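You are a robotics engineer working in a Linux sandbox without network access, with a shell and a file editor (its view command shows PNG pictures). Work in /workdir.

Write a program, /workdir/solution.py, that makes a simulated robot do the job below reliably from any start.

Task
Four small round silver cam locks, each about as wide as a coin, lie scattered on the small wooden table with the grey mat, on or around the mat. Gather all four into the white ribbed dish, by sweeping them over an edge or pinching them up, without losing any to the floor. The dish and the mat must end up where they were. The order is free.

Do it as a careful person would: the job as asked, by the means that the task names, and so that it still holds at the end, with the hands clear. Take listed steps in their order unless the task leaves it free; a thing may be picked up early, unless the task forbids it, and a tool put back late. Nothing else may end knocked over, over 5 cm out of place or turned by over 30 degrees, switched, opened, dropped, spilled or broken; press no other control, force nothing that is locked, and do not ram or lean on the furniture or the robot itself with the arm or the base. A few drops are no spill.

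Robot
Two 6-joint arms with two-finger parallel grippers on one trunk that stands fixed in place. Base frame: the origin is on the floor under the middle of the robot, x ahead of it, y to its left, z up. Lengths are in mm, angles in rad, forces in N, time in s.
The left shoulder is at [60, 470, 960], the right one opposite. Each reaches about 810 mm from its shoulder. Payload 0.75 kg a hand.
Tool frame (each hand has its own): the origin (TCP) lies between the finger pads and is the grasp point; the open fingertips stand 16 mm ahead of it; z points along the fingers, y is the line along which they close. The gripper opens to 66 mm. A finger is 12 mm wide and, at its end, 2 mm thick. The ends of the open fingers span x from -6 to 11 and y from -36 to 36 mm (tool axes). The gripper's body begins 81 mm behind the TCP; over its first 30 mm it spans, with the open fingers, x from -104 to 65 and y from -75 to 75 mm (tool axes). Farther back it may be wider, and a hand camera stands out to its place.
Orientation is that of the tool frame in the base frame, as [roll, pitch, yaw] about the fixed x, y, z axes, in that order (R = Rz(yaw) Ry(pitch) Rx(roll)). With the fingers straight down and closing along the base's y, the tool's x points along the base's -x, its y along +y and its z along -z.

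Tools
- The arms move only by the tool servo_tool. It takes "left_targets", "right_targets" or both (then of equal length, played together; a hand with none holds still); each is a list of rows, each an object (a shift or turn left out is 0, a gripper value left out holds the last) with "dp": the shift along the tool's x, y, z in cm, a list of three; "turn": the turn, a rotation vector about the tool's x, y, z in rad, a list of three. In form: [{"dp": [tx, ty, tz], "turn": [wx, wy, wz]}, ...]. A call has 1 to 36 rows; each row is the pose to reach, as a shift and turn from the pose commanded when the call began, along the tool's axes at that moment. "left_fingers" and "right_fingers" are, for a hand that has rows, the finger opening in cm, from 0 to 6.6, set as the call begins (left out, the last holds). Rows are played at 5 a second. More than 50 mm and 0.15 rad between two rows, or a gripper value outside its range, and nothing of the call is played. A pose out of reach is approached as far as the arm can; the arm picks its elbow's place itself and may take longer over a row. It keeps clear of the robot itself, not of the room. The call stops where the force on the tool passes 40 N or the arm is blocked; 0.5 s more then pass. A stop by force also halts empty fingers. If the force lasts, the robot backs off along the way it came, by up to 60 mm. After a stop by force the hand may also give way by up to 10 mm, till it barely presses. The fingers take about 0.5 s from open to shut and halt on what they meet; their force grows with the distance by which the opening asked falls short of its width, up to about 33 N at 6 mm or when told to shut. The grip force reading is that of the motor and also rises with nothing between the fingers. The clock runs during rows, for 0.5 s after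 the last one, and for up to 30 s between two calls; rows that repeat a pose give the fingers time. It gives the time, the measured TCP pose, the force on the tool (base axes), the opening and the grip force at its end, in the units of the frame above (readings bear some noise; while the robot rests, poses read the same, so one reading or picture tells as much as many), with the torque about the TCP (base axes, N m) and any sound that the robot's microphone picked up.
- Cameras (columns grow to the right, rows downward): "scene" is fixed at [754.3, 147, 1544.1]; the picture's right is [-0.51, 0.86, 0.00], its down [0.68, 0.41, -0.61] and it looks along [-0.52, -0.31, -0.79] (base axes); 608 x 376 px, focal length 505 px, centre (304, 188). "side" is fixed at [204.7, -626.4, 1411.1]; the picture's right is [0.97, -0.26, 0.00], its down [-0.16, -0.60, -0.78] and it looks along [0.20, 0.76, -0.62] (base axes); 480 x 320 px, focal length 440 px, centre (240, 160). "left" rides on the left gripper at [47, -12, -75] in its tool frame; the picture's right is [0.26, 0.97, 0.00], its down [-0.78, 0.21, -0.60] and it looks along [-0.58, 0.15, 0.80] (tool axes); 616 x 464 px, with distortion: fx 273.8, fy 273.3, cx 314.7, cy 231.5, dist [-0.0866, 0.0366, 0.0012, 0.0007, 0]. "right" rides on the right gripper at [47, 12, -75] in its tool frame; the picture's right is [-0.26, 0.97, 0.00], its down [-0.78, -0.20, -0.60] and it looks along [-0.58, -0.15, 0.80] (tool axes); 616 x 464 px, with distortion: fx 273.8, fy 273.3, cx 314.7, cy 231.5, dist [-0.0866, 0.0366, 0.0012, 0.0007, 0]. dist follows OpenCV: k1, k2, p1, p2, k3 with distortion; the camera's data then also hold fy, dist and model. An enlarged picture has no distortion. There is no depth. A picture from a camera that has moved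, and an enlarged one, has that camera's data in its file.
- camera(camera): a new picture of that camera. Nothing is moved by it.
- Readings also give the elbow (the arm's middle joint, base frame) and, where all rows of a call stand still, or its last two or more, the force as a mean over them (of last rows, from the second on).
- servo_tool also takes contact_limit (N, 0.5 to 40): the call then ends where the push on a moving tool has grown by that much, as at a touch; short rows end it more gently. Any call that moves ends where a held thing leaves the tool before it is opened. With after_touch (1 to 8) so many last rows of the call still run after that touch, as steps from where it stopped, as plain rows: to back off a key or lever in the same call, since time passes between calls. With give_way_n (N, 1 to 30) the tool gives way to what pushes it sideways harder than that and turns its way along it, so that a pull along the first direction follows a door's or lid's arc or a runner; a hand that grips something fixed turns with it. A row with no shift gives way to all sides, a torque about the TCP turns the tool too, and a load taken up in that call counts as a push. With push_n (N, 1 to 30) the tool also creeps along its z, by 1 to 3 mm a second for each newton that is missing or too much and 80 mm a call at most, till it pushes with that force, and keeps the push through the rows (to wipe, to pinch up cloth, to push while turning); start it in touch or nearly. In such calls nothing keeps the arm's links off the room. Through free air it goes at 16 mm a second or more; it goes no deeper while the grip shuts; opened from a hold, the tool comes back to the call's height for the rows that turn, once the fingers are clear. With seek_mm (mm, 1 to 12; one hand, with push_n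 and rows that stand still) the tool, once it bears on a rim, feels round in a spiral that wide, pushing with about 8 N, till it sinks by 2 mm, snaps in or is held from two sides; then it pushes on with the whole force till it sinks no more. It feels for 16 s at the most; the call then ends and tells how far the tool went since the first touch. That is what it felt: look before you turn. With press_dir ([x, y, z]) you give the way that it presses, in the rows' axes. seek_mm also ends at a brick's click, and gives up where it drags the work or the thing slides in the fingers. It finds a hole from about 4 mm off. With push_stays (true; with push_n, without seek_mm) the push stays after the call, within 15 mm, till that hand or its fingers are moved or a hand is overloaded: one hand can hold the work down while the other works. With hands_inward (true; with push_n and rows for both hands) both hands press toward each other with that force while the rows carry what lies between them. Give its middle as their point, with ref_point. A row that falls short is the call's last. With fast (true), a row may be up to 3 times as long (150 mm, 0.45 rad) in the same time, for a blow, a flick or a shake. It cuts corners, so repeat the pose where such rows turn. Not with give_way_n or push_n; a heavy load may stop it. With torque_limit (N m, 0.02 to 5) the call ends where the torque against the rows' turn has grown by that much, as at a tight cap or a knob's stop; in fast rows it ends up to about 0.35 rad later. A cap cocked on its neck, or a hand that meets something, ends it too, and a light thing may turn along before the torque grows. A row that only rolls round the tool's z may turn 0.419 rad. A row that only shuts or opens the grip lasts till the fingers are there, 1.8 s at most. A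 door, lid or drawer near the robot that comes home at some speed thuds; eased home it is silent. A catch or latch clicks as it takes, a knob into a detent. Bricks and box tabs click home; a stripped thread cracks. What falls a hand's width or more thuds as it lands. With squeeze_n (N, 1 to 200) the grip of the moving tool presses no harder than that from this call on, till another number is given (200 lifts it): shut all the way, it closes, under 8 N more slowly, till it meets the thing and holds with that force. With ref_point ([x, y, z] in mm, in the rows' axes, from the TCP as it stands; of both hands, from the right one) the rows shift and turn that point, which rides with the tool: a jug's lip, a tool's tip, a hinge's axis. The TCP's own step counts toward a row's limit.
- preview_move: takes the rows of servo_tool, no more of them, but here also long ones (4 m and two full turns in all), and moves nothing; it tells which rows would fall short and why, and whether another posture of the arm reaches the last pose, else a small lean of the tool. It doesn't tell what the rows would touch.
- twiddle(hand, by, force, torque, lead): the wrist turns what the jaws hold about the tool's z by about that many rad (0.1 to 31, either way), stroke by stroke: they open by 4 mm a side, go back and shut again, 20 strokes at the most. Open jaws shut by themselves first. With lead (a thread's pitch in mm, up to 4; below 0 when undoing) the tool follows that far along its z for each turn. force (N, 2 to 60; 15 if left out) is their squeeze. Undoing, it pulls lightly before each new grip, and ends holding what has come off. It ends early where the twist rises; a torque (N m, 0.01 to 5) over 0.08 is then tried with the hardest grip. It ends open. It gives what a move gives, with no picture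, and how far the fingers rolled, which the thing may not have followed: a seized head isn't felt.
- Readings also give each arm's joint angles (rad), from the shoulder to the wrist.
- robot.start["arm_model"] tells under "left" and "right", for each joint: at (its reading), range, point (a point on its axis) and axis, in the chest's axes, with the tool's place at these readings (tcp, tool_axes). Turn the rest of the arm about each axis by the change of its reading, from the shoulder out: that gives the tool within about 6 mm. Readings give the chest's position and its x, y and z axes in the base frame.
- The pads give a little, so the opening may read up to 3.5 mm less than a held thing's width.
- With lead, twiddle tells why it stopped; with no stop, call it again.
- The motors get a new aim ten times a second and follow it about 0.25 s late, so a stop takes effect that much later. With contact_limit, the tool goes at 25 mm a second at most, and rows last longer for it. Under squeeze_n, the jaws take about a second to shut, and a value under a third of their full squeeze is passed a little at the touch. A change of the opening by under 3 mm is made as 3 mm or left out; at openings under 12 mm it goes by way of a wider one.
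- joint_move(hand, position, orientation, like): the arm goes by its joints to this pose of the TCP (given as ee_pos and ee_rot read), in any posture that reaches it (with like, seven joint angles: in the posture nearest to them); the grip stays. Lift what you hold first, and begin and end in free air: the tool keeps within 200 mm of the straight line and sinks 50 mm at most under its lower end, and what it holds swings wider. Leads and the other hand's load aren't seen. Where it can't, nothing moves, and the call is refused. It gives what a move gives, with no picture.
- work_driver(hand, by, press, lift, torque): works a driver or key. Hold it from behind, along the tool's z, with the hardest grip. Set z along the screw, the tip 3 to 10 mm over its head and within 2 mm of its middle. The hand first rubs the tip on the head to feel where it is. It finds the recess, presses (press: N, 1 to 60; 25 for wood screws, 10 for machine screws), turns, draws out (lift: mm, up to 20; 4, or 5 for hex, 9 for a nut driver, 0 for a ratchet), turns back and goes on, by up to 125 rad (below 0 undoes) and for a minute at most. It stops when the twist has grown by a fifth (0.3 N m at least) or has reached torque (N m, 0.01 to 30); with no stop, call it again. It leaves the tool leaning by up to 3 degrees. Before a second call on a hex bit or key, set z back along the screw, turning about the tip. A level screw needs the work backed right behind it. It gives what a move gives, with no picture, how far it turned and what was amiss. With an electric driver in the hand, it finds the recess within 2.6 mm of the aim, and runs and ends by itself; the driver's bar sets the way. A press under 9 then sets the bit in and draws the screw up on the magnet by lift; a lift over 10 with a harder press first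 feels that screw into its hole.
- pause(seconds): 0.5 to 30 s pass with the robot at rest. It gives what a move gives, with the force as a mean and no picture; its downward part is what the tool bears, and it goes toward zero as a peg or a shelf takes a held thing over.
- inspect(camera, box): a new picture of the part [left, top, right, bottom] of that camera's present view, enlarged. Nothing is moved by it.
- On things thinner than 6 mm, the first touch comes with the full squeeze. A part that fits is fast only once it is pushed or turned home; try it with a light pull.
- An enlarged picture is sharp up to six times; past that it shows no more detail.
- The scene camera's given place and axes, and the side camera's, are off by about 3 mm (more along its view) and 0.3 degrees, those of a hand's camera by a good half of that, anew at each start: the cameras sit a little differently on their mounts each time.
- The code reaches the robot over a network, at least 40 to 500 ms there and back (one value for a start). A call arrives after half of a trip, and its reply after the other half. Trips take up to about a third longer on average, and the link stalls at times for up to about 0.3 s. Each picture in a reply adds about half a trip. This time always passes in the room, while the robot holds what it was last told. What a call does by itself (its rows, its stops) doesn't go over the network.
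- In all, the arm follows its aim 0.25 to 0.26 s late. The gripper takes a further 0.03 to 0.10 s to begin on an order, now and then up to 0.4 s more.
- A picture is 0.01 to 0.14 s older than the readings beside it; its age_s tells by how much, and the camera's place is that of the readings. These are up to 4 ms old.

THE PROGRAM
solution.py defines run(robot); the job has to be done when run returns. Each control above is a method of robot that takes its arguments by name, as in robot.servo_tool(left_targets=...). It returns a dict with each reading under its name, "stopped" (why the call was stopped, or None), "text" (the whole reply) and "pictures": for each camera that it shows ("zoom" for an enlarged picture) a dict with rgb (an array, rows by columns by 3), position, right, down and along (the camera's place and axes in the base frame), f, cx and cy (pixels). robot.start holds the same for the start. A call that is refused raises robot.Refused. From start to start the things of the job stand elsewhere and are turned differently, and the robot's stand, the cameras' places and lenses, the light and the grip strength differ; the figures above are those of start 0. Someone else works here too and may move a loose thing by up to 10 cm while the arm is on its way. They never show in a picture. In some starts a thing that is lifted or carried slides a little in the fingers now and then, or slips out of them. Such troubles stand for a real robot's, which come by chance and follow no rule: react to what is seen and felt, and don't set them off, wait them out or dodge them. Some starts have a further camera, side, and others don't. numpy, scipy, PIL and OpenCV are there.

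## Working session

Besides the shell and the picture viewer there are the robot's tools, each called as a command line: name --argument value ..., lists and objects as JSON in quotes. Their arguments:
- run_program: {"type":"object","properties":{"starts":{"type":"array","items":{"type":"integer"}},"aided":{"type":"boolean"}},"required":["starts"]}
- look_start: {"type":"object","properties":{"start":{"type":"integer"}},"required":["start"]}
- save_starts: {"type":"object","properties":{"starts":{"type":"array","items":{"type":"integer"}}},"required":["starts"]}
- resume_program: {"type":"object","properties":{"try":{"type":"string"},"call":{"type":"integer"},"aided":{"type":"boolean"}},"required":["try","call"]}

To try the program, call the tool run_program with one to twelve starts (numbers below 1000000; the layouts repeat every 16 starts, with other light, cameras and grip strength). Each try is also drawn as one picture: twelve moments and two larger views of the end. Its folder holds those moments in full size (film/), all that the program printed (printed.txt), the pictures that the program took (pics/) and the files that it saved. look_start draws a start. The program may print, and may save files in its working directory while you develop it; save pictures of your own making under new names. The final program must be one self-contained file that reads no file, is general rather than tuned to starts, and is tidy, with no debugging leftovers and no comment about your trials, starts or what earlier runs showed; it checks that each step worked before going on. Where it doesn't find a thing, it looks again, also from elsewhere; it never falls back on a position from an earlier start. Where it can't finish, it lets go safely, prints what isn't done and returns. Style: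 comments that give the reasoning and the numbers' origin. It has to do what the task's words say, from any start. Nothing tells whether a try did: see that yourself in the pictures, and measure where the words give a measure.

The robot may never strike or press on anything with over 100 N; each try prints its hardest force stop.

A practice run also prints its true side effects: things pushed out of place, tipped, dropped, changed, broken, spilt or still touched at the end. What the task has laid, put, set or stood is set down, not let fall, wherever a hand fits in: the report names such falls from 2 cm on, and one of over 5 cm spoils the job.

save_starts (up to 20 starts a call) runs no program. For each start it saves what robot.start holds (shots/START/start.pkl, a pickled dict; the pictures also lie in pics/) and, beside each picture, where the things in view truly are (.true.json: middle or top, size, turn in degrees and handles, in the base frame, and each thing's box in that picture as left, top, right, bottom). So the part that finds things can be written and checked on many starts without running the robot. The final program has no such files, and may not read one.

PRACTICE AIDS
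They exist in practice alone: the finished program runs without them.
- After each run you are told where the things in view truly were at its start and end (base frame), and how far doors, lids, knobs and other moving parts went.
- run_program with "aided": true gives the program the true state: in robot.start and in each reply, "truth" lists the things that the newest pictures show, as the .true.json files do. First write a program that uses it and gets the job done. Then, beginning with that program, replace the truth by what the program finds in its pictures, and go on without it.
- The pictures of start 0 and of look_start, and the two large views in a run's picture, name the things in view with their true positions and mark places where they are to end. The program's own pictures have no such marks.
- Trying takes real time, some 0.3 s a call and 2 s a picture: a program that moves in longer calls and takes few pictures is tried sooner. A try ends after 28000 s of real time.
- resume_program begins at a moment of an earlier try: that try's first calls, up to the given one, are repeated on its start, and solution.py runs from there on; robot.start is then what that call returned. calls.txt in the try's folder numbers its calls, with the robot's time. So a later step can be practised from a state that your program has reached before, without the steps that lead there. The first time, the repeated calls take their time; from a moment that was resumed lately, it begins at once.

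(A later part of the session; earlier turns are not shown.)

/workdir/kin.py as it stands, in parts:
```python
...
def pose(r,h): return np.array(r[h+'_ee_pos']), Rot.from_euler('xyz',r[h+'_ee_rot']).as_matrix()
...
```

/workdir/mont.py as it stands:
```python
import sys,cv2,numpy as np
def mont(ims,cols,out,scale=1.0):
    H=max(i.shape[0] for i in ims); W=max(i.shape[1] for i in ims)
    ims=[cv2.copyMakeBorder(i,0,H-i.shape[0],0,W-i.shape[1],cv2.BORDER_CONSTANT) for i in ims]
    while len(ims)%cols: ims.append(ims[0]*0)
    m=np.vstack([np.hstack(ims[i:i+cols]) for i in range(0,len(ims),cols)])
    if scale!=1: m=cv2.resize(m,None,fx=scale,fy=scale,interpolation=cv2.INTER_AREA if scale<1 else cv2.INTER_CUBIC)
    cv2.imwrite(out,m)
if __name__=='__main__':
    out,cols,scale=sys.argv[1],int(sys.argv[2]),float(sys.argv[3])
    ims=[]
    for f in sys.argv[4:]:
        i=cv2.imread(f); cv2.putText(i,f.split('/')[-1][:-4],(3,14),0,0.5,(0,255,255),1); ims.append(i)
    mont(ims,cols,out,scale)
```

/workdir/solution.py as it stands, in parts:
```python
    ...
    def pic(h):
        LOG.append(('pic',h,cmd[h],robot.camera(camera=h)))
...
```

View /workdir/v/a.png

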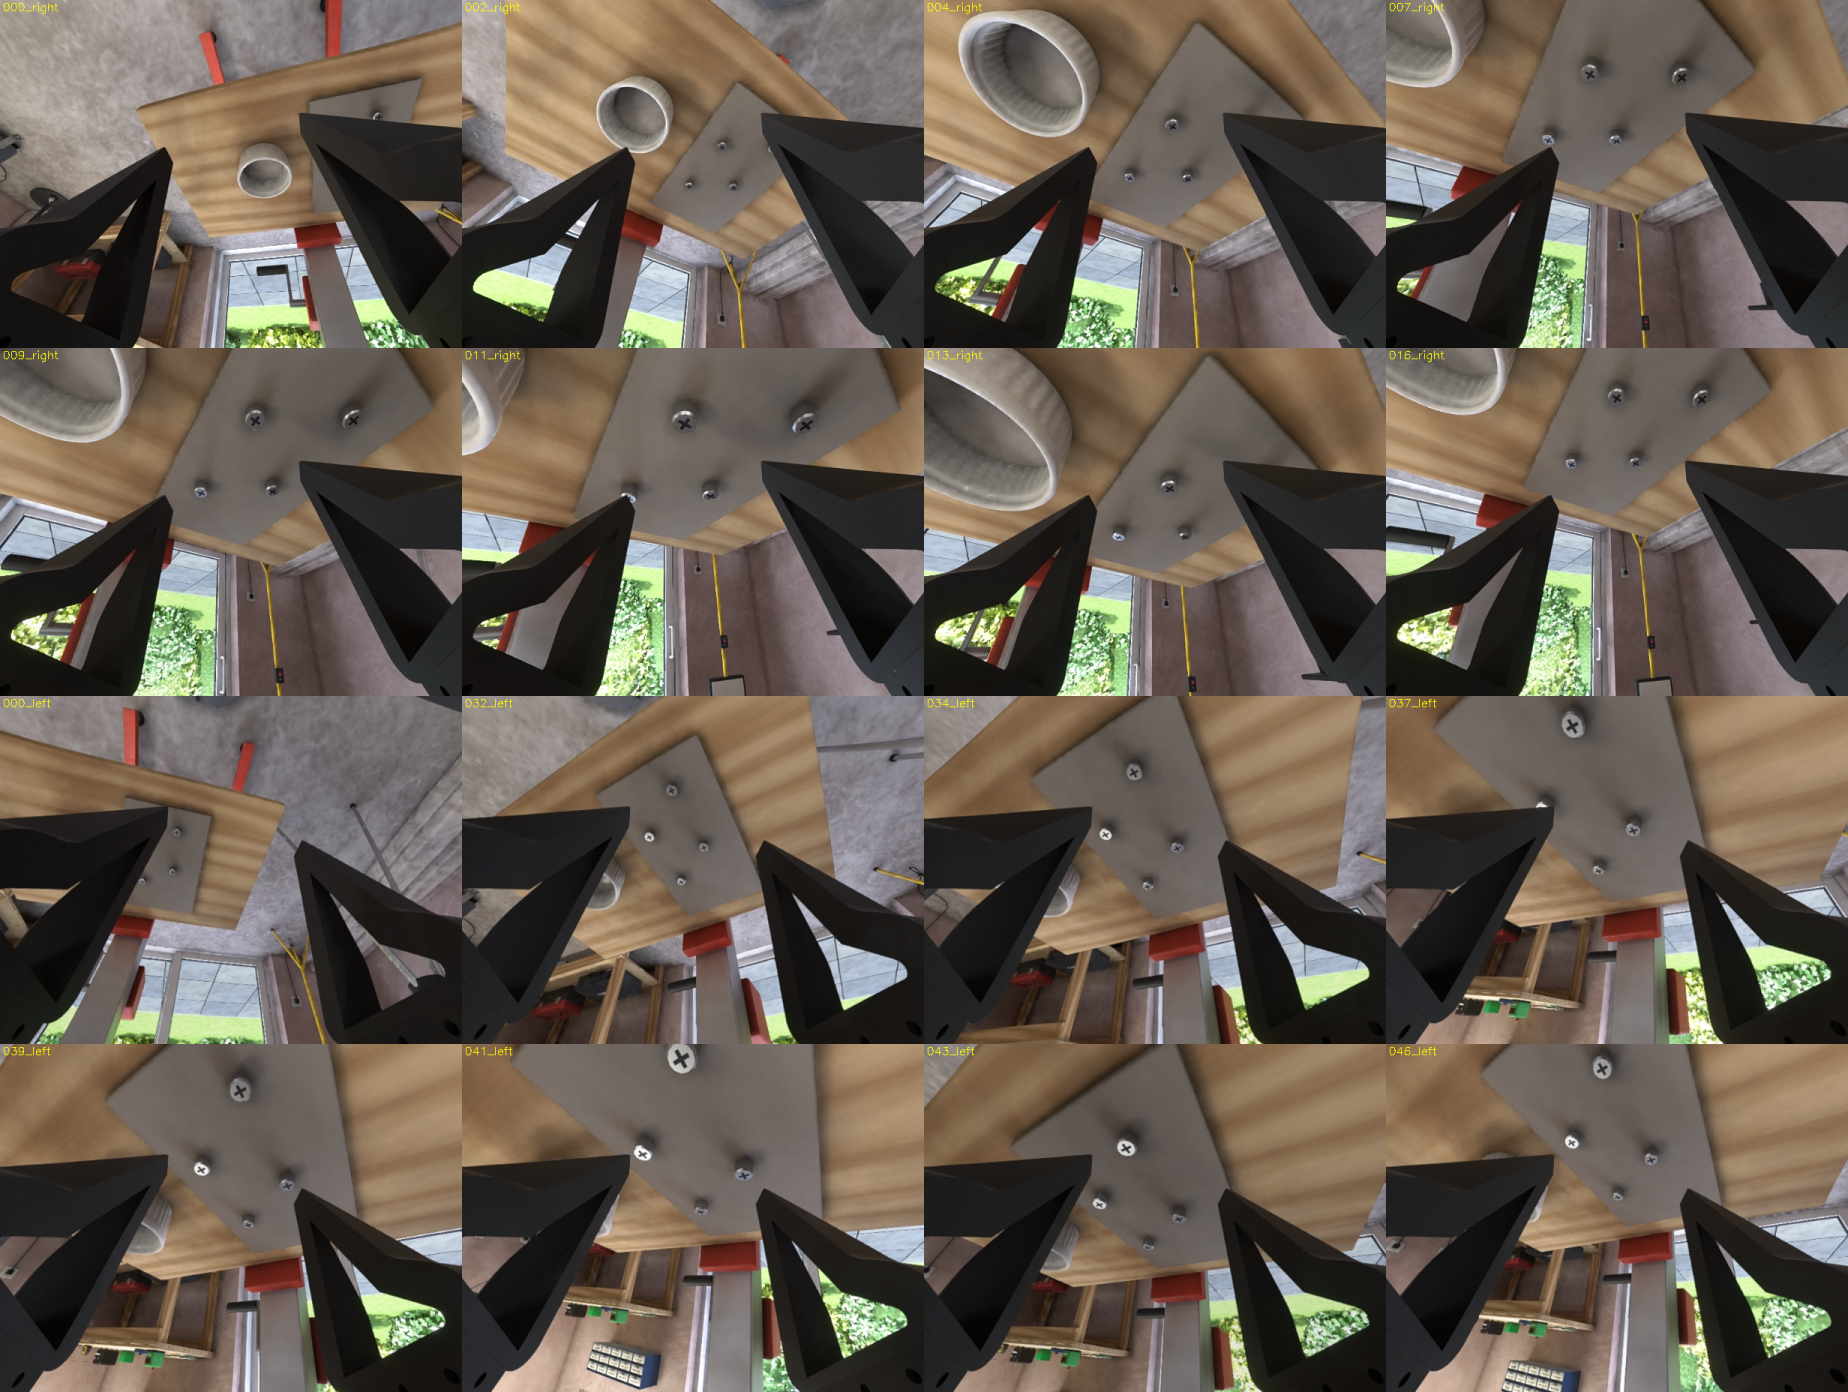

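```bash
cd /workdir; cat > vis.py <<'E'
import numpy as np, cv2
def project(pic,P):
    d=np.asarray(P,float)-pic['position']; z=d@pic['along']
    x=d@pic['right']/z; y=d@pic['down']/z
    if 'dist' in pic:
        k1,k2,p1,p2,k3=pic['dist']; r=x*x+y*y; g=1+r*(k1+r*(k2+r*k3))
        x,y=x*g+2*p1*x*y+p2*(r+2*x*x), y*g+p1*(r+2*y*y)+2*p2*x*y
    return np.stack([pic['cx']+pic['f']*x,pic['cy']+pic.get('fy',pic['f'])*y],-1)
def topdown(pic,c,half,res,z,off=0.0):
    g=np.arange(-half,half+1e-6,res); X,Y=np.meshgrid(c[0]+g,c[1]+g)
    uv=project(pic,np.stack([X,Y,0*X+z],-1)).astype(np.float32)-off
    return cv2.remap(pic['rgb'],uv[...,0],uv[...,1],cv2.INTER_CUBIC)
E
python3 -c "
import pickle,numpy as np,cv2
from vis import *
from mont import mont
L=pickle.load(open('runs/004_start17/log.pkl','rb'))
for tag,h,c,r in L[:16]:
    if tag=='pic': print(r.keys(), r.get('truth')); break
for tag,h,c,r in L[1:]:
    if 'short' in r['text']: print(tag,[l for l in r['text'].split('\n') if 'short' in l])
L=pickle.load(open('runs/002_start13/log.pkl','rb'))
Z=[r['pictures']['zoom'] for t,r in L if t=='zoom']
ims=[topdown(Z[0],c,15,0.1,800)[:,:,::-1] for c in [(550,84),(500,24),(460,84)]]+[topdown(Z[2],c,15,0.1,800)[:,:,::-1] for c in [(550,84),(500,24),(460,84)]]
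mont(ims,3,'v/a.png',1.5)
"

```

```text
dict_keys(['stopped', 'text', 'taken', 'truth', 'pictures']) [{'name': 'cam lock', 'centre': [590.0, -36.0, 794.0], 'size': [15.0, 15.0, 12.0], 'yaw': -90.0, 'tilt': 0, 'foot_top_z': [788.0, 800.0]}, {'name': 'ramekin', 'centre': [520.0, -156.0, 803.0], 'size': [90.0, 88.0, 46.0], 'yaw': 0.0, 'tilt': 0, 'foot_top_z': [780.0, 826.0]}, {'name': 'cam lock', 'centre': [550.0, 24.0, 794.0], 'size': [15.0, 15.0, 12.0], 'yaw': -90.0, 'tilt': 0, 'foot_top_z': [788.0, 800.0]}, {'name': 'cam lock', 'centre': [500.0, -36.0, 794.0], 'size': [15.0, 15.0, 12.0], 'yaw': -90.0, 'tilt': 0, 'foot_top_z': [788.0, 800.0]}, {'name': 'cam lock', 'centre': [460.0, 24.0, 794.0], 'size': [15.0, 15.0, 12.0], 'yaw': -90.0, 'tilt': 0, 'foot_top_z': [788.0, 800.0]}, {'name': 'heatproof iron mat', 'centre': [550.0, 4.0, 784.0], 'size': [150.0, 260.0, 8.0], 'yaw': -90.0, 'tilt': 0, 'foot_top_z': [780.0, 788.0]}, {'name': 'lift platform', 'centre': [579.0, -66.0, 760.0], 'moves': 'slides', 'axis': [0.0, 0.0, 1.0], 'now': -0.0, 'shut_open': [0.0, 500.0]}]
go ['right hand out of reach, approached as far as the arm can: row 1 (row 1: joint 3 at its end (1 is at the shoulder); short by 8.0 mm and 0.035 rad)']
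r655 ['right hand out of reach, approached as far as the arm can: row 1 (row 1: the arm is stretched; short by 5.0 mm and 0.0 rad)']
r665 ['right hand out of reach, approached as far as the arm can: row 1 (row 1: the arm is stretched; short by 10.0 mm and 0.0 rad)']
r670 ['right hand out of reach, approached as far as the arm can: row 1 (row 1: the arm is stretched; short by 5.0 mm and 0.0 rad)']
r674 ['right hand out of reach, approached as far as the arm can: row 1 (row 1: the arm is stretched; short by 4.0 mm and 0.0 rad)']
r670 ['left hand out of reach, approached as far as the arm can: row 1 (row 1: the arm is stretched; short by 7.0 mm and 0.0 rad)']
r674 ['left hand out of reach, approached as far as the arm can: row 1 (row 1: joint 2 at its end (1 is at the shoulder); short by 4.0 mm and 0.0 rad)']
```

View /workdir/v/a.png

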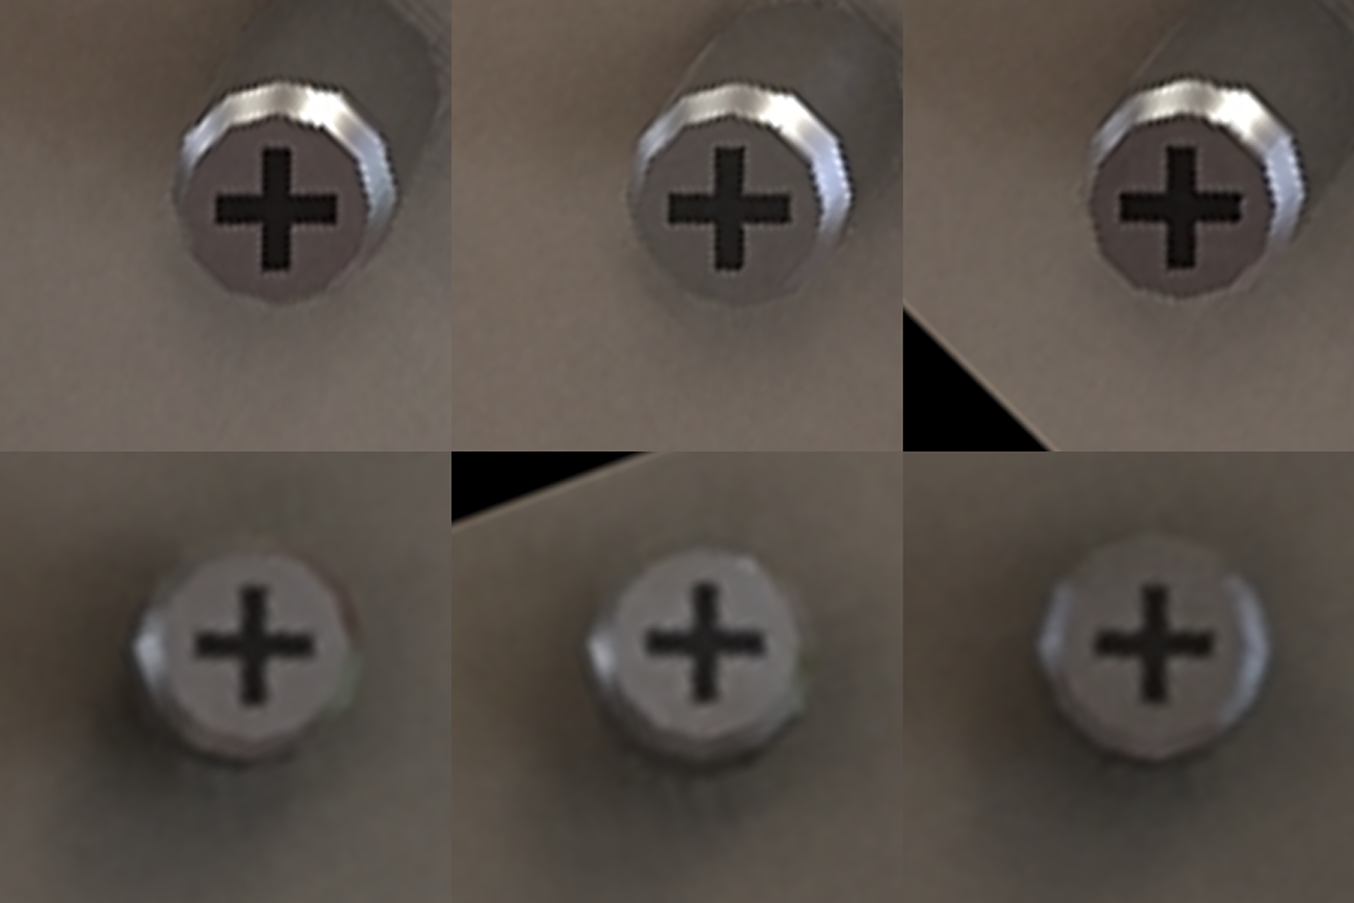

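```bash
cd /workdir; cat >> vis.py <<'E'
def cross_templates(res,blur,scale=1):
    n=int(round(5.6*scale/res)); g=(np.arange((2*n+1)*4)-((2*n+1)*4-1)/2)*res/4/scale; X,Y=np.meshgrid(g,g); out=[]
    for a in np.radians(np.arange(0,90,15)):
        u=abs(X*np.cos(a)+Y*np.sin(a)); v=abs(-X*np.sin(a)+Y*np.cos(a))
        t=1-((np.maximum(u,v)<4.05)&(np.minimum(u,v)<.95)).astype(np.float32)
        t=cv2.GaussianBlur(cv2.resize(t,(2*n+1,2*n+1),interpolation=cv2.INTER_AREA),(0,0),blur/res,borderType=cv2.BORDER_REPLICATE)
        out.append(t)
    g=np.arange(-n,n+1); m=(np.hypot(*np.meshgrid(g,g))<=n).astype(np.float32)
    return out,m
def best_cross(pic,c,half,z,res=0.4):
    im=cv2.cvtColor(topdown(pic,c,half,res,z),cv2.COLOR_RGB2GRAY).astype(np.float32)
    best=(-1,)
    for sc in(.9,1,1.1):
        T,m=cross_templates(res,.45,sc)
        for t in T:
            r=np.nan_to_num(cv2.matchTemplate(im,t,cv2.TM_CCOEFF_NORMED,mask=m),posinf=0,neginf=0); r[r>1.01]=0
            j,i=np.unravel_index(r.argmax(),r.shape)
            if r[j,i]>best[0] and 0<i<r.shape[1]-1 and 0<j<r.shape[0]-1:
                di=.5*(r[j,i-1]-r[j,i+1])/(r[j,i-1]+r[j,i+1]-2*r[j,i]); dj=.5*(r[j-1,i]-r[j+1,i])/(r[j-1,i]+r[j+1,i]-2*r[j,i])
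                n=t.shape[0]//2
                best=(r[j,i],np.array([c[0]-half+(i+di+n)*res,c[1]-half+(j+dj+n)*res,z]),sc)
    return best
E
cat > an2.py <<'E'
import pickle,sys,numpy as np,cv2
from vis import *
from kin import *
from scipy.optimize import least_squares
np.set_printoptions(suppress=True,linewidth=200)
for run in sys.argv[1:]:
  L=pickle.load(open(run+'/log.pkl','rb')); print(run)
  for tag,h,c,r in L:
    if tag!='pic':
        last=r; continue
    pic=r['pictures'][h]; locks=np.array([o['centre'] for o in L[0][3]['truth'] if o['name']=='cam lock'])+[0,0,6]
    obs=[]
    for l in locks:
        b=best_cross(pic,l,32,800)
        if b[0]>.75: obs.append((l,project(pic,b[1]),b[0],b[1]-l))
    if len(obs)<3: print(h,'few',[(round(o[2],2),np.round(o[3],1)) for o in obs]); continue
    p,R=pose(last,h)
    def moved(x):
        M=Rot.from_rotvec(x[3:]).as_matrix(); q=dict(pic); q['position']=p+x[:3]+M@(pic['position']-p)
        for k in('right','down','along'): q[k]=M@pic[k]
        return q
    f=lambda x:np.r_[np.concatenate([project(moved(x),o[0])-o[1] for o in obs]),x[:3]*.002]
    s=least_squares(f,np.zeros(6),x_scale=[1,1,1,.01,.01,.01])
    az=np.arctan2(p[1]-(470 if h=='left' else -470),p[0]-60); d=np.array([np.cos(az),np.sin(az),0]); B=np.array([d,[-d[1],d[0],0],[0,0,1]])
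    print(h,len(obs),'rms %.2f'%np.sqrt(np.mean(s.fun**2)),'dp rtz',np.round(B@s.x[:3],1),'rot rtz',np.round(np.degrees(B@s.x[3:]),1),'q',np.array(last[h+'_joint angles'])[J], np.round([o[2] for o in obs],2))
E
python3 an2.py runs/004_start*
```

```text
runs/004_start13
right 3 rms 0.00 dp rtz [-0.3  1.1 -6. ] rot rtz [-3.5  0.5 -1.2] q [ 0.845  0.955  0.286  0.     1.899 -0.003] [0.92 0.94 0.97]
right 3 rms 0.00 dp rtz [ 2.2  0.6 -4.5] rot rtz [-3.4  0.3 -0.1] q [ 0.846  0.979  0.492  0.002  1.529 -0.003] [0.96 0.93 0.99]
right 4 rms 0.03 dp rtz [ 3.   1.6 -4.5] rot rtz [-3.4  0.4  0.2] q [ 0.878  0.984  0.552 -0.003  1.265  0.003] [0.96 0.96 0.96 0.96]
right 4 rms 0.03 dp rtz [ 3.   2.1 -4.4] rot rtz [-3.4  0.4  0.3] q [0.819 0.986 0.579 0.    1.246 0.002] [0.96 0.91 0.97 0.96]
right 3 rms 0.00 dp rtz [ 3.5  4.6 -4.7] rot rtz [-3.3  0.4  1.2] q [ 0.84   0.909  0.866  0.003  0.883 -0.003] [0.91 0.94 0.95]
right 3 rms 0.00 dp rtz [ 3.2  2.5 -4.7] rot rtz [-3.3  0.3  1.3] q [ 0.84   0.801  1.021  0.002  0.998 -0.002] [0.93 0.88 0.96]
right 4 rms 0.01 dp rtz [ 3.6  2.6 -4.5] rot rtz [-3.3  0.4  0.7] q [ 0.841  0.798  0.846  0.003  1.061 -0.002] [0.92 0.94 0.98 0.97]
left 4 rms 0.01 dp rtz [-0.7  5.5 -0.8] rot rtz [0.7 1.9 0.1] q [0.731 0.667 0.826 0.002 1.644 0.002] [0.93 0.97 0.97 0.97]
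left 4 rms 0.01 dp rtz [-0.9  4.9 -2.3] rot rtz [ 0.7  1.7 -0. ] q [0.733 0.648 1.098 0.    1.26  0.002] [0.94 0.96 0.98 0.98]
left 3 rms 0.00 dp rtz [-0.3  4.5 -3.4] rot rtz [ 0.6  1.8 -0.1] q [ 0.7    0.635  1.26   0.005  0.93  -0.002] [0.94 0.97 0.96]
left 4 rms 0.02 dp rtz [-0.6  5.1 -3.1] rot rtz [ 0.6  1.7 -0.1] q [0.761 0.634 1.262 0.002 0.93  0.002] [0.94 0.97 0.98 0.95]
left 4 rms 0.01 dp rtz [-0.   4.1 -4. ] rot rtz [ 0.6  1.8 -0.2] q [ 0.737  0.604  1.429 -0.002  0.614  0.005] [0.93 0.97 0.97 0.94]
left 4 rms 0.01 dp rtz [-0.3  4.4 -3.4] rot rtz [ 0.6  1.7 -0.2] q [ 0.73   0.522  1.513  0.007  0.778 -0.009] [0.9  0.96 0.97 0.97]
left 4 rms 0.03 dp rtz [-0.1  4.4 -3.6] rot rtz [ 0.6  1.8 -0.2] q [ 0.73   0.52   1.389 -0.002  0.826  0.002] [0.94 0.97 0.97 0.97]
runs/004_start17
right 3 rms 0.01 dp rtz [-5.6 -4.5 -3.5] rot rtz [-1.3  1.7 -3.1] q [0.787 0.962 0.276 0.    1.908 0.002] [0.89 0.9  0.94]
right 3 rms 0.00 dp rtz [-3.9 -3.4 -1.1] rot rtz [-1.7  1.6 -3.2] q [0.787 0.97  0.332 0.    1.831 0.002] [0.9  0.91 0.97]
right 4 rms 0.03 dp rtz [-2.1 -3.9 -1.7] rot rtz [-1.1  1.4 -2.6] q [0.813 0.778 0.838 0.007 1.353 0.   ] [0.93 0.9  0.98 0.97]
right 4 rms 0.01 dp rtz [-2.1 -3.8 -1.9] rot rtz [-1.1  1.3 -2.6] q [ 0.754  0.775  0.85   0.002  1.346 -0.003] [0.92 0.92 0.97 0.95]
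right 4 rms 0.01 dp rtz [-1.8 -3.  -2.5] rot rtz [-0.7  1.4 -2.2] q [ 0.782  0.674  1.134  0.002  0.99  -0.003] [0.93 0.9  0.98 0.97]
right 3 rms 0.00 dp rtz [-2.  -3.3 -1.8] rot rtz [-1.4  1.4 -2.4] q [ 0.784  0.595  1.208  0.005  1.157 -0.002] [0.92 0.9  0.95]
right 4 rms 0.05 dp rtz [-1.8 -4.  -2. ] rot rtz [-0.7  1.6 -2.5] q [ 0.784  0.609  1.021  0.003  1.22  -0.002] [0.92 0.9  0.97 0.96]
left 4 rms 0.01 dp rtz [-1.7  0.5  2.4] rot rtz [-1.3 -0.2 -0.2] q [0.799 0.96  0.274 0.003 1.906 0.003] [0.92 0.95 0.97 0.96]
left 4 rms 0.02 dp rtz [-1.7  0.3  1.8] rot rtz [-1.3 -0.3  0.2] q [ 0.798  0.859  0.716  0.002  1.426 -0.003] [0.94 0.96 0.98 0.96]
left 3 rms 0.00 dp rtz [-1.7  1.1  1.9] rot rtz [-1.3 -0.1  0.4] q [ 0.764  0.803  0.949  0.003  1.075 -0.002] [0.95 0.97 0.96]
left 4 rms 0.02 dp rtz [-1.7  0.7  1.5] rot rtz [-1.1 -0.3  0.4] q [ 0.824  0.799  0.955  0.005  1.072 -0.005] [0.95 0.97 0.97 0.96]
left 4 rms 0.04 dp rtz [-1.8  1.6  1.2] rot rtz [-1.  -0.2  0.7] q [0.799 0.742 1.178 0.    0.735 0.   ] [0.92 0.97 0.96 0.95]
left 4 rms 0.02 dp rtz [-1.6  1.   1.9] rot rtz [-1.2 -0.2  0.6] q [0.799 0.656 1.279 0.    0.881 0.   ] [0.9  0.97 0.97 0.97]
left 4 rms 0.02 dp rtz [-1.8  1.2  1.8] rot rtz [-1.2 -0.2  0.5] q [ 0.799  0.654  1.148  0.002  0.922 -0.005] [0.94 0.98 0.97 0.97]
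runs/004_start35
right 4 rms 0.02 dp rtz [-5.  -3.1 -4.1] rot rtz [ 0.2  1.6 -0.7] q [ 0.834  0.946  0.309 -0.002  1.89   0.003] [0.92 0.93 0.96 0.89]
right 3 rms 0.00 dp rtz [-3.2 -2.6 -5. ] rot rtz [ 0.2  1.2 -0.7] q [0.833 0.99  0.471 0.    1.541 0.003] [0.95 0.95 0.96]
right 3 rms 0.00 dp rtz [-2.6 -3.1 -5.3] rot rtz [ 0.5  1.3 -0.7] q [0.86  0.944 0.689 0.002 1.197 0.   ] [0.96 0.96 0.95]
right 4 rms 0.02 dp rtz [-2.2 -2.8 -5.4] rot rtz [ 0.5  1.3 -0.7] q [ 0.803  0.941  0.693  0.     1.196 -0.002] [0.96 0.96 0.94 0.94]
right 3 rms 0.00 dp rtz [-1.8 -3.2 -6.4] rot rtz [ 0.6  1.3 -0.7] q [ 0.831  0.853  0.977  0.007  0.824 -0.002] [0.94 0.94 0.94]
right 3 rms 0.00 dp rtz [-2.9 -3.  -4.9] rot rtz [ 0.4  1.5 -0.7] q [ 0.833  0.756  1.101 -0.003  0.958  0.003] [0.94 0.88 0.96]
right 4 rms 0.01 dp rtz [-1.9 -2.9 -6.1] rot rtz [ 0.5  1.3 -0.7] q [0.833 0.752 0.937 0.    1.021 0.002] [0.97 0.96 0.95 0.95]
left 4 rms 0.02 dp rtz [-2.6  1.7  1.9] rot rtz [-1.   0.7 -1.4] q [0.747 0.728 0.716 0.002 1.695 0.003] [0.94 0.96 0.97 0.97]
left 4 rms 0.00 dp rtz [-3.4  1.8  1.3] rot rtz [-0.6  0.7 -1.2] q [0.747 0.695 1.018 0.002 1.292 0.002] [0.94 0.98 0.97 0.98]
left 3 rms 0.00 dp rtz [-3.8  2.5  1. ] rot rtz [-0.5  0.8 -1. ] q [0.714 0.67  1.194 0.003 0.965 0.   ] [0.94 0.98 0.95]
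left 4 rms 0.01 dp rtz [-3.9  2.6  0.6] rot rtz [-0.3  0.8 -0.9] q [0.777 0.667 1.201 0.003 0.958 0.   ] [0.94 0.98 0.97 0.95]
left 4 rms 0.02 dp rtz [-4.4  3.5  0. ] rot rtz [-0.   0.7 -0.7] q [0.749 0.637 1.374 0.003 0.648 0.   ] [0.92 0.97 0.97 0.94]
left 4 rms 0.01 dp rtz [-4.2  2.6  0.8] rot rtz [-0.2  0.7 -0.8] q [ 0.749  0.553  1.466  0.002  0.794 -0.002] [0.92 0.96 0.98 0.98]
left 4 rms 0.01 dp rtz [-4.3  2.4  0.1] rot rtz [-0.2  0.7 -0.8] q [0.747 0.552 1.353 0.002 0.834 0.003] [0.94 0.98 0.97 0.97]
```

```bash
cd /workdir; cat > solution.py <<'E'
import numpy as np, pickle, time
from scipy.spatial.transform import Rotation as Rot
LOG=[]
def pose(r,h): return np.array(r[h+'_ee_pos']), Rot.from_euler('xyz',r[h+'_ee_rot']).as_matrix()
def run(robot):
    cmd={h:pose(robot.start,h) for h in('left','right')}
    LOG.append(('start',None,None,robot.start))
    def move(tag,h,p,R,fing=None,step=20,hold=2,**kw):
        p0,R0=cmd[h]
        dp=R0.T@(np.array(p)-p0); w=Rot.from_matrix(R0.T@R).as_rotvec()
        n=int(max(1,np.ceil(np.linalg.norm(dp)/step),np.ceil(np.linalg.norm(w)/0.1)))
        rows=[{'dp':list(dp*k/n/10),'turn':list(w*k/n)} for k in range(1,n+1)]
        rows+=rows[-1:]*hold
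        a={h+'_targets':rows}
        if fing is not None: a[h+'_fingers']=fing
        r=robot.servo_tool(**a,**kw)
        cmd[h]=(np.array(p,float),R)
        LOG.append((tag,h,cmd[h],r)); print(tag,[l for l in r['text'].split('\n') if 'short' in l or 'stop' in l])
        return r
    def zoom(cam,P,half):
        c=robot.start['pictures'][cam]; d=np.array(P)-c['position']
        u=c['cx']+c['f']*d@c['right']/(d@c['along']); v=c['cy']+c['f']*d@c['down']/(d@c['along'])
        H,W=c['rgb'].shape[:2]
        box=[int(max(0,u-half)),int(max(0,v-half*.62)),int(min(W,u+half)),int(min(H,v+half*.62))]
        LOG.append(('zoom',None,None,robot.inspect(camera=cam,box=box)))
    h='right'
    p,R=cmd[h]; move('park',h,[60+150,-470+330,1130],R)
    h='left'; cam=robot.start['pictures']['scene']['position']
    P=np.array([470,20,880.]); v=P-cam; v/=np.linalg.norm(v)
    z=np.array([0,0,-1.]); z-=v*(z@v); z/=np.linalg.norm(z)
    R=np.column_stack([v,np.cross(z,v),z])
    move('a',h,P+[0,0,60],R,fing=1.5)
    move('a',h,P,R,fing=1.5); zoom('scene',P-35*z,75); LOG.append(('pic',h,None,robot.camera(camera=h)))
    move('a',h,P,R,fing=0.0); zoom('scene',P-35*z,75); LOG.append(('pic',h,None,robot.camera(camera=h)))
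    move('a',h,P,R,fing=3.6); zoom('scene',P-35*z,75); LOG.append(('pic',h,None,robot.camera(camera=h)))
    LOG.append(('zoom',h,None,robot.inspect(camera=h,box=[220,120,420,270])))
    R=R@Rot.from_rotvec([0,0,-np.pi/2]).as_matrix()
    move('b',h,P,R,fing=1.5); zoom('scene',P-35*z,75);  zoom('scene',P-80*z,140)
    pickle.dump(LOG,open('log.pkl','wb'))
E
```

```text
(no output)
```

run_program --starts '[2]' --aided true

```text
start 2: the program ran to its end; ended at 17 s after 15 calls; force stops 0; side effects: none; picture: runs/005_start2/film.png
truly, at the start (base frame, mm): cam lock middle [540.0, -66.0, 794.0], turned -90.0 degrees; ramekin middle [470.0, -186.0, 803.0], turned 0.0 degrees; cam lock middle [500.0, -6.0, 794.0], turned -90.0 degrees; cam lock middle [450.0, -66.0, 794.0], turned -90.0 degrees; cam lock middle [410.0, -6.0, 794.0], turned -90.0 degrees; heatproof iron mat middle [500.0, -26.0, 784.0], turned -90.0 degrees; lift platform middle [529.0, -96.0, 760.0], slid to -0.0 (shut 0.0, open 500.0)
truly, at the end (base frame, mm): cam lock middle [540.0, -66.0, 794.0], turned -90.0 degrees; ramekin middle [470.0, -186.0, 803.0], turned 0.0 degrees; cam lock middle [500.0, -6.0, 794.0], turned -90.0 degrees; cam lock middle [450.0, -66.0, 794.0], turned -90.0 degrees; cam lock middle [410.0, -6.0, 794.0], turned -90.0 degrees; heatproof iron mat middle [500.0, -26.0, 784.0], turned -90.0 degrees; lift platform middle [529.0, -96.0, 760.0], slid to -0.0 (shut 0.0, open 500.0); cabinet lift crank middle [830.0, -207.0, 832.0], turned to -0.0 degrees (shut 0.0, open 360.0); cabinet lift middle [572.0, -96.0, 700.0], turned -90.0 degrees
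truly, parts that move: lift platform slides from 0 (shut) to 500 (open) mm: -0 at the start, -0 to -0 on the way, -0 at the end; cabinet lift crank turns from 0 (shut) to 360 (open) degrees: -0 at the start, -0 to -0 on the way, -0 at the end
park []
a []
a []
a []
a []
b []
```

```bash
cd /workdir; cat > an3.py <<'E'
import pickle,numpy as np,cv2
from vis import *
from kin import *
from mont import mont
L=pickle.load(open('runs/005_start2/log.pkl','rb')); ims=[]
for tag,h,c,r in L[1:]:
    if tag in 'ab': last=r; lt=tag
    if tag=='zoom' and h is None:
        pic=r['pictures']['zoom']; p,R=pose(last,'left'); s=3
        a=np.arange(-120,120,1/s); b=np.arange(-140,30,1/s); A,B=np.meshgrid(a,b)
        P=p+A[...,None]*R[:,1 if lt=='a' else 0]+B[...,None]*R[:,2]
        uv=project(pic,P).astype(np.float32); im=cv2.remap(pic['rgb'],uv[...,0],uv[...,1],cv2.INTER_CUBIC)[:,:,::-1]
        im=(255*(im/255.)**.6).astype(np.uint8).copy()
        for x in range(-120,120,20): cv2.line(im,((x+120)*s,0),((x+120)*s,600),(0,160,0),1); cv2.putText(im,str(x),((x+120)*s,505),0,.4,(0,0,255))
        for z in range(-140,30,20): cv2.line(im,(0,(z+140)*s),(720,(z+140)*s),(0,160,0),1); cv2.putText(im,str(z),(0,(z+140)*s),0,.4,(0,0,255))
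        ims.append(im); print(lt,last['left_width'])
mont([ims[0],ims[2],ims[3],ims[4]],2,'v/a.png',1.2)
E
python3 an3.py; python3 mont.py v/b.png 2 1 runs/005_start2/pics/0*_left.png runs/005_start2/pics/013_zoom.png; ls runs/005_start2/pics/*.png
```

```text
a 14.5
a 0.0
a 35.9
b 14.9
b 14.9
runs/005_start2/pics/000_left.png
runs/005_start2/pics/000_right.png
runs/005_start2/pics/000_scene.png
runs/005_start2/pics/000_side.png
runs/005_start2/pics/005_zoom.png
runs/005_start2/pics/006_left.png
runs/005_start2/pics/008_zoom.png
runs/005_start2/pics/009_left.png
runs/005_start2/pics/012_zoom.png
runs/005_start2/pics/013_left.png
runs/005_start2/pics/014_zoom.png
runs/005_start2/pics/016_zoom.png
runs/005_start2/pics/017_zoom.png[ WARN:0@0.040] global loadsave.cpp:275 findDecoder imread_('runs/005_start2/pics/013_zoom.png'): can't open/read file: check file path/integrity
Traceback (most recent call last):
  File "/workdir/mont.py", line 14, in <module>
    mont(ims,cols,out,scale)
    ~~~~^^^^^^^^^^^^^^^^^^^^
  File "/workdir/mont.py", line 3, in mont
    H=max(i.shape[0] for i in ims); W=max(i.shape[1] for i in ims)
  File "/workdir/mont.py", line 3, in <genexpr>
    H=max(i.shape[0] for i in ims); W=max(i.shape[1] for i in ims)
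          ^^^^^^^
AttributeError: 'NoneType' object has no attribute 'shape'
```

View /workdir/v/a.png

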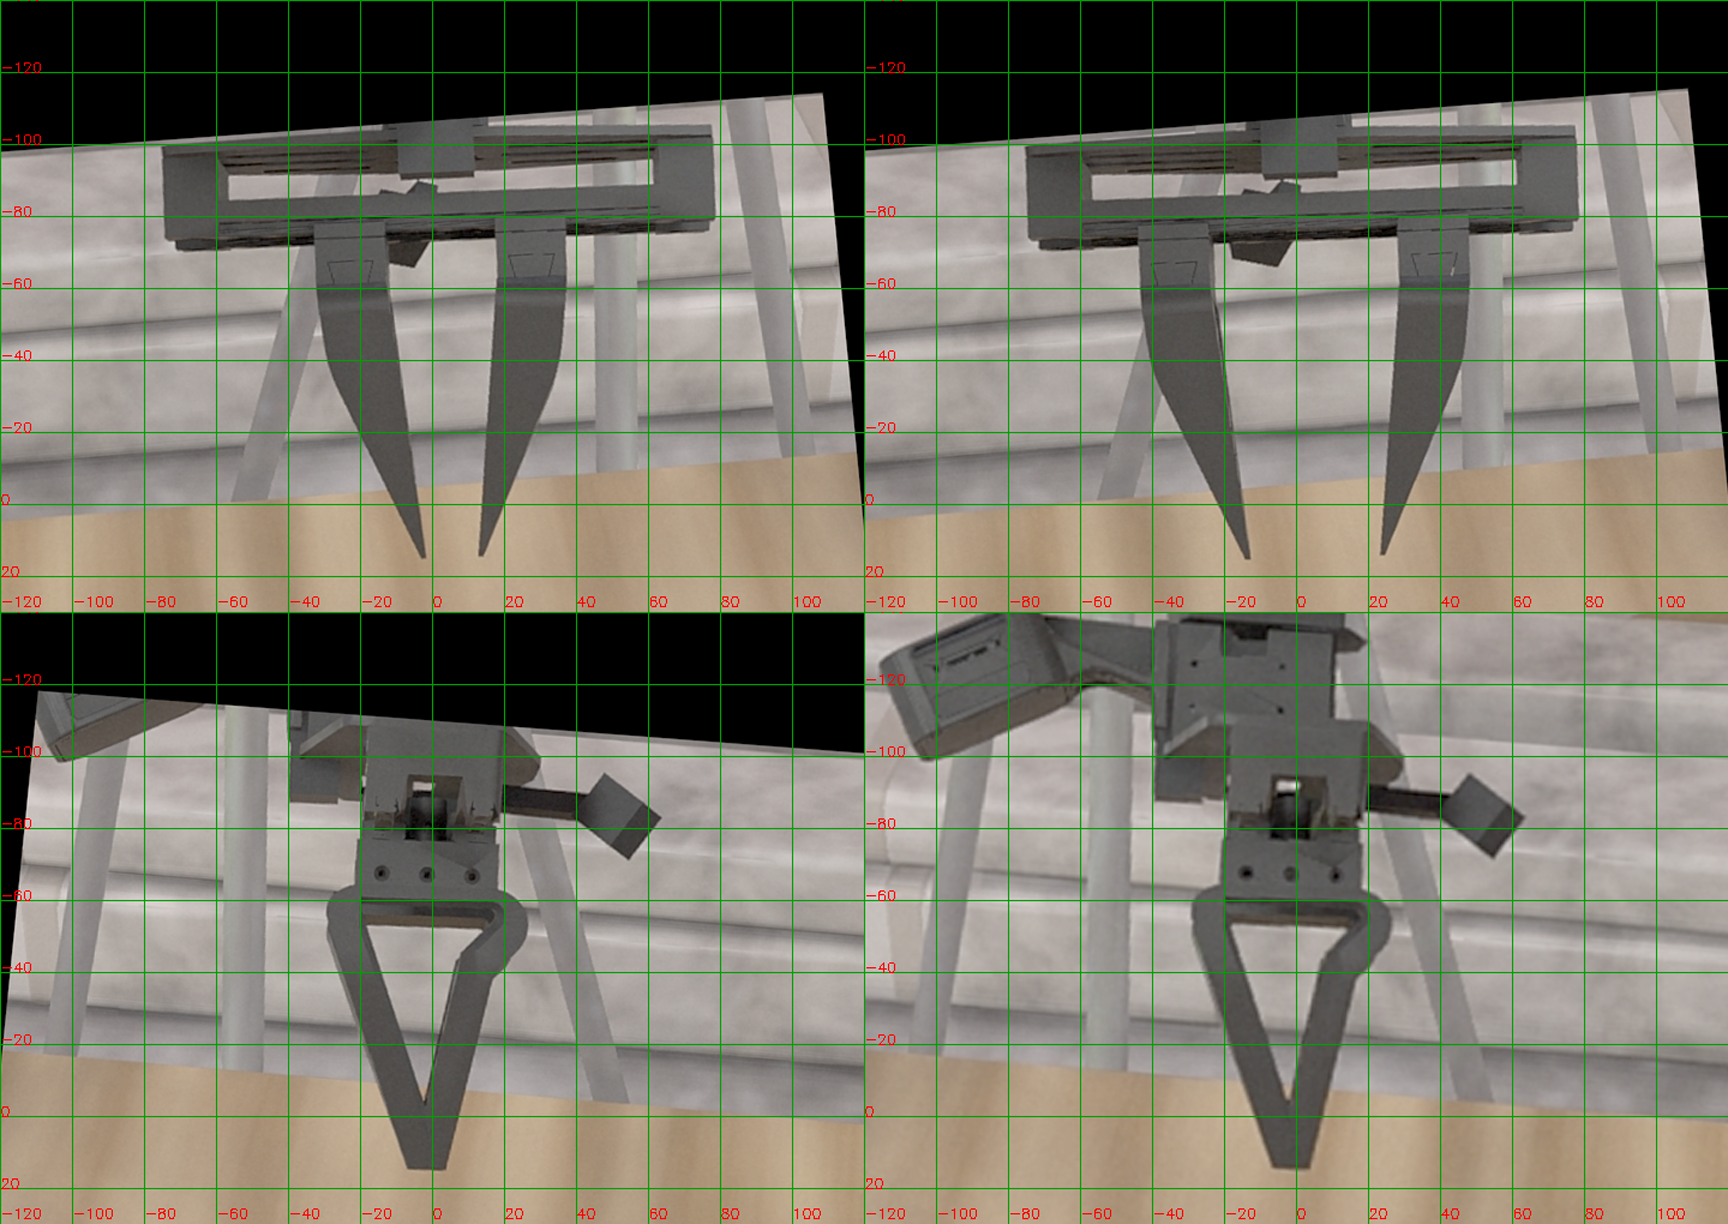

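```bash
cd /workdir; cat > an4.py <<'E'
import pickle,numpy as np,cv2
from vis import *
from kin import *
from mont import mont
ims=[]
def draw(pic,p,R,w,s=1,crop=None):
    im=(255*(pic['rgb'][:,:,::-1]/255.)**.6).astype(np.uint8).copy()
    im=cv2.resize(im,None,fx=s,fy=s,interpolation=cv2.INTER_CUBIC)
    for sg in(-1,1):
        for x in(-5,0,5,10):
            uv=project(pic,p+R@[x,sg*w/2,16]); cv2.circle(im,tuple(np.round((uv+.5)*s).astype(int)),2,(0,0,255) if x==0 else (0,255,0),-1)
    if crop: im=im[crop[1]*s:crop[3]*s,crop[0]*s:crop[2]*s]
    return im
L=pickle.load(open('runs/005_start2/log.pkl','rb'))
for tag,h,c,r in L[1:]:
    if tag in 'ab': last=r
    if tag=='pic': ims.append(draw(r['pictures'][h],*pose(last,h),last['left_width'],3,(215,120,420,270)))
    if tag=='zoom' and h: ims.append(draw(r['pictures']['zoom'],*pose(last,h),last['left_width']))
for s in range(5):
    r=pickle.load(open(f'shots/{s}/start.pkl','rb')); h='right' if s%2 else 'left'
    ims.append(draw(r['pictures'][h],*pose(r,h),66,3,(210,120,420,270)))
mont(ims,3,'v/a.png',1)
E
python3 an4.py
```

```text
(no output)
```

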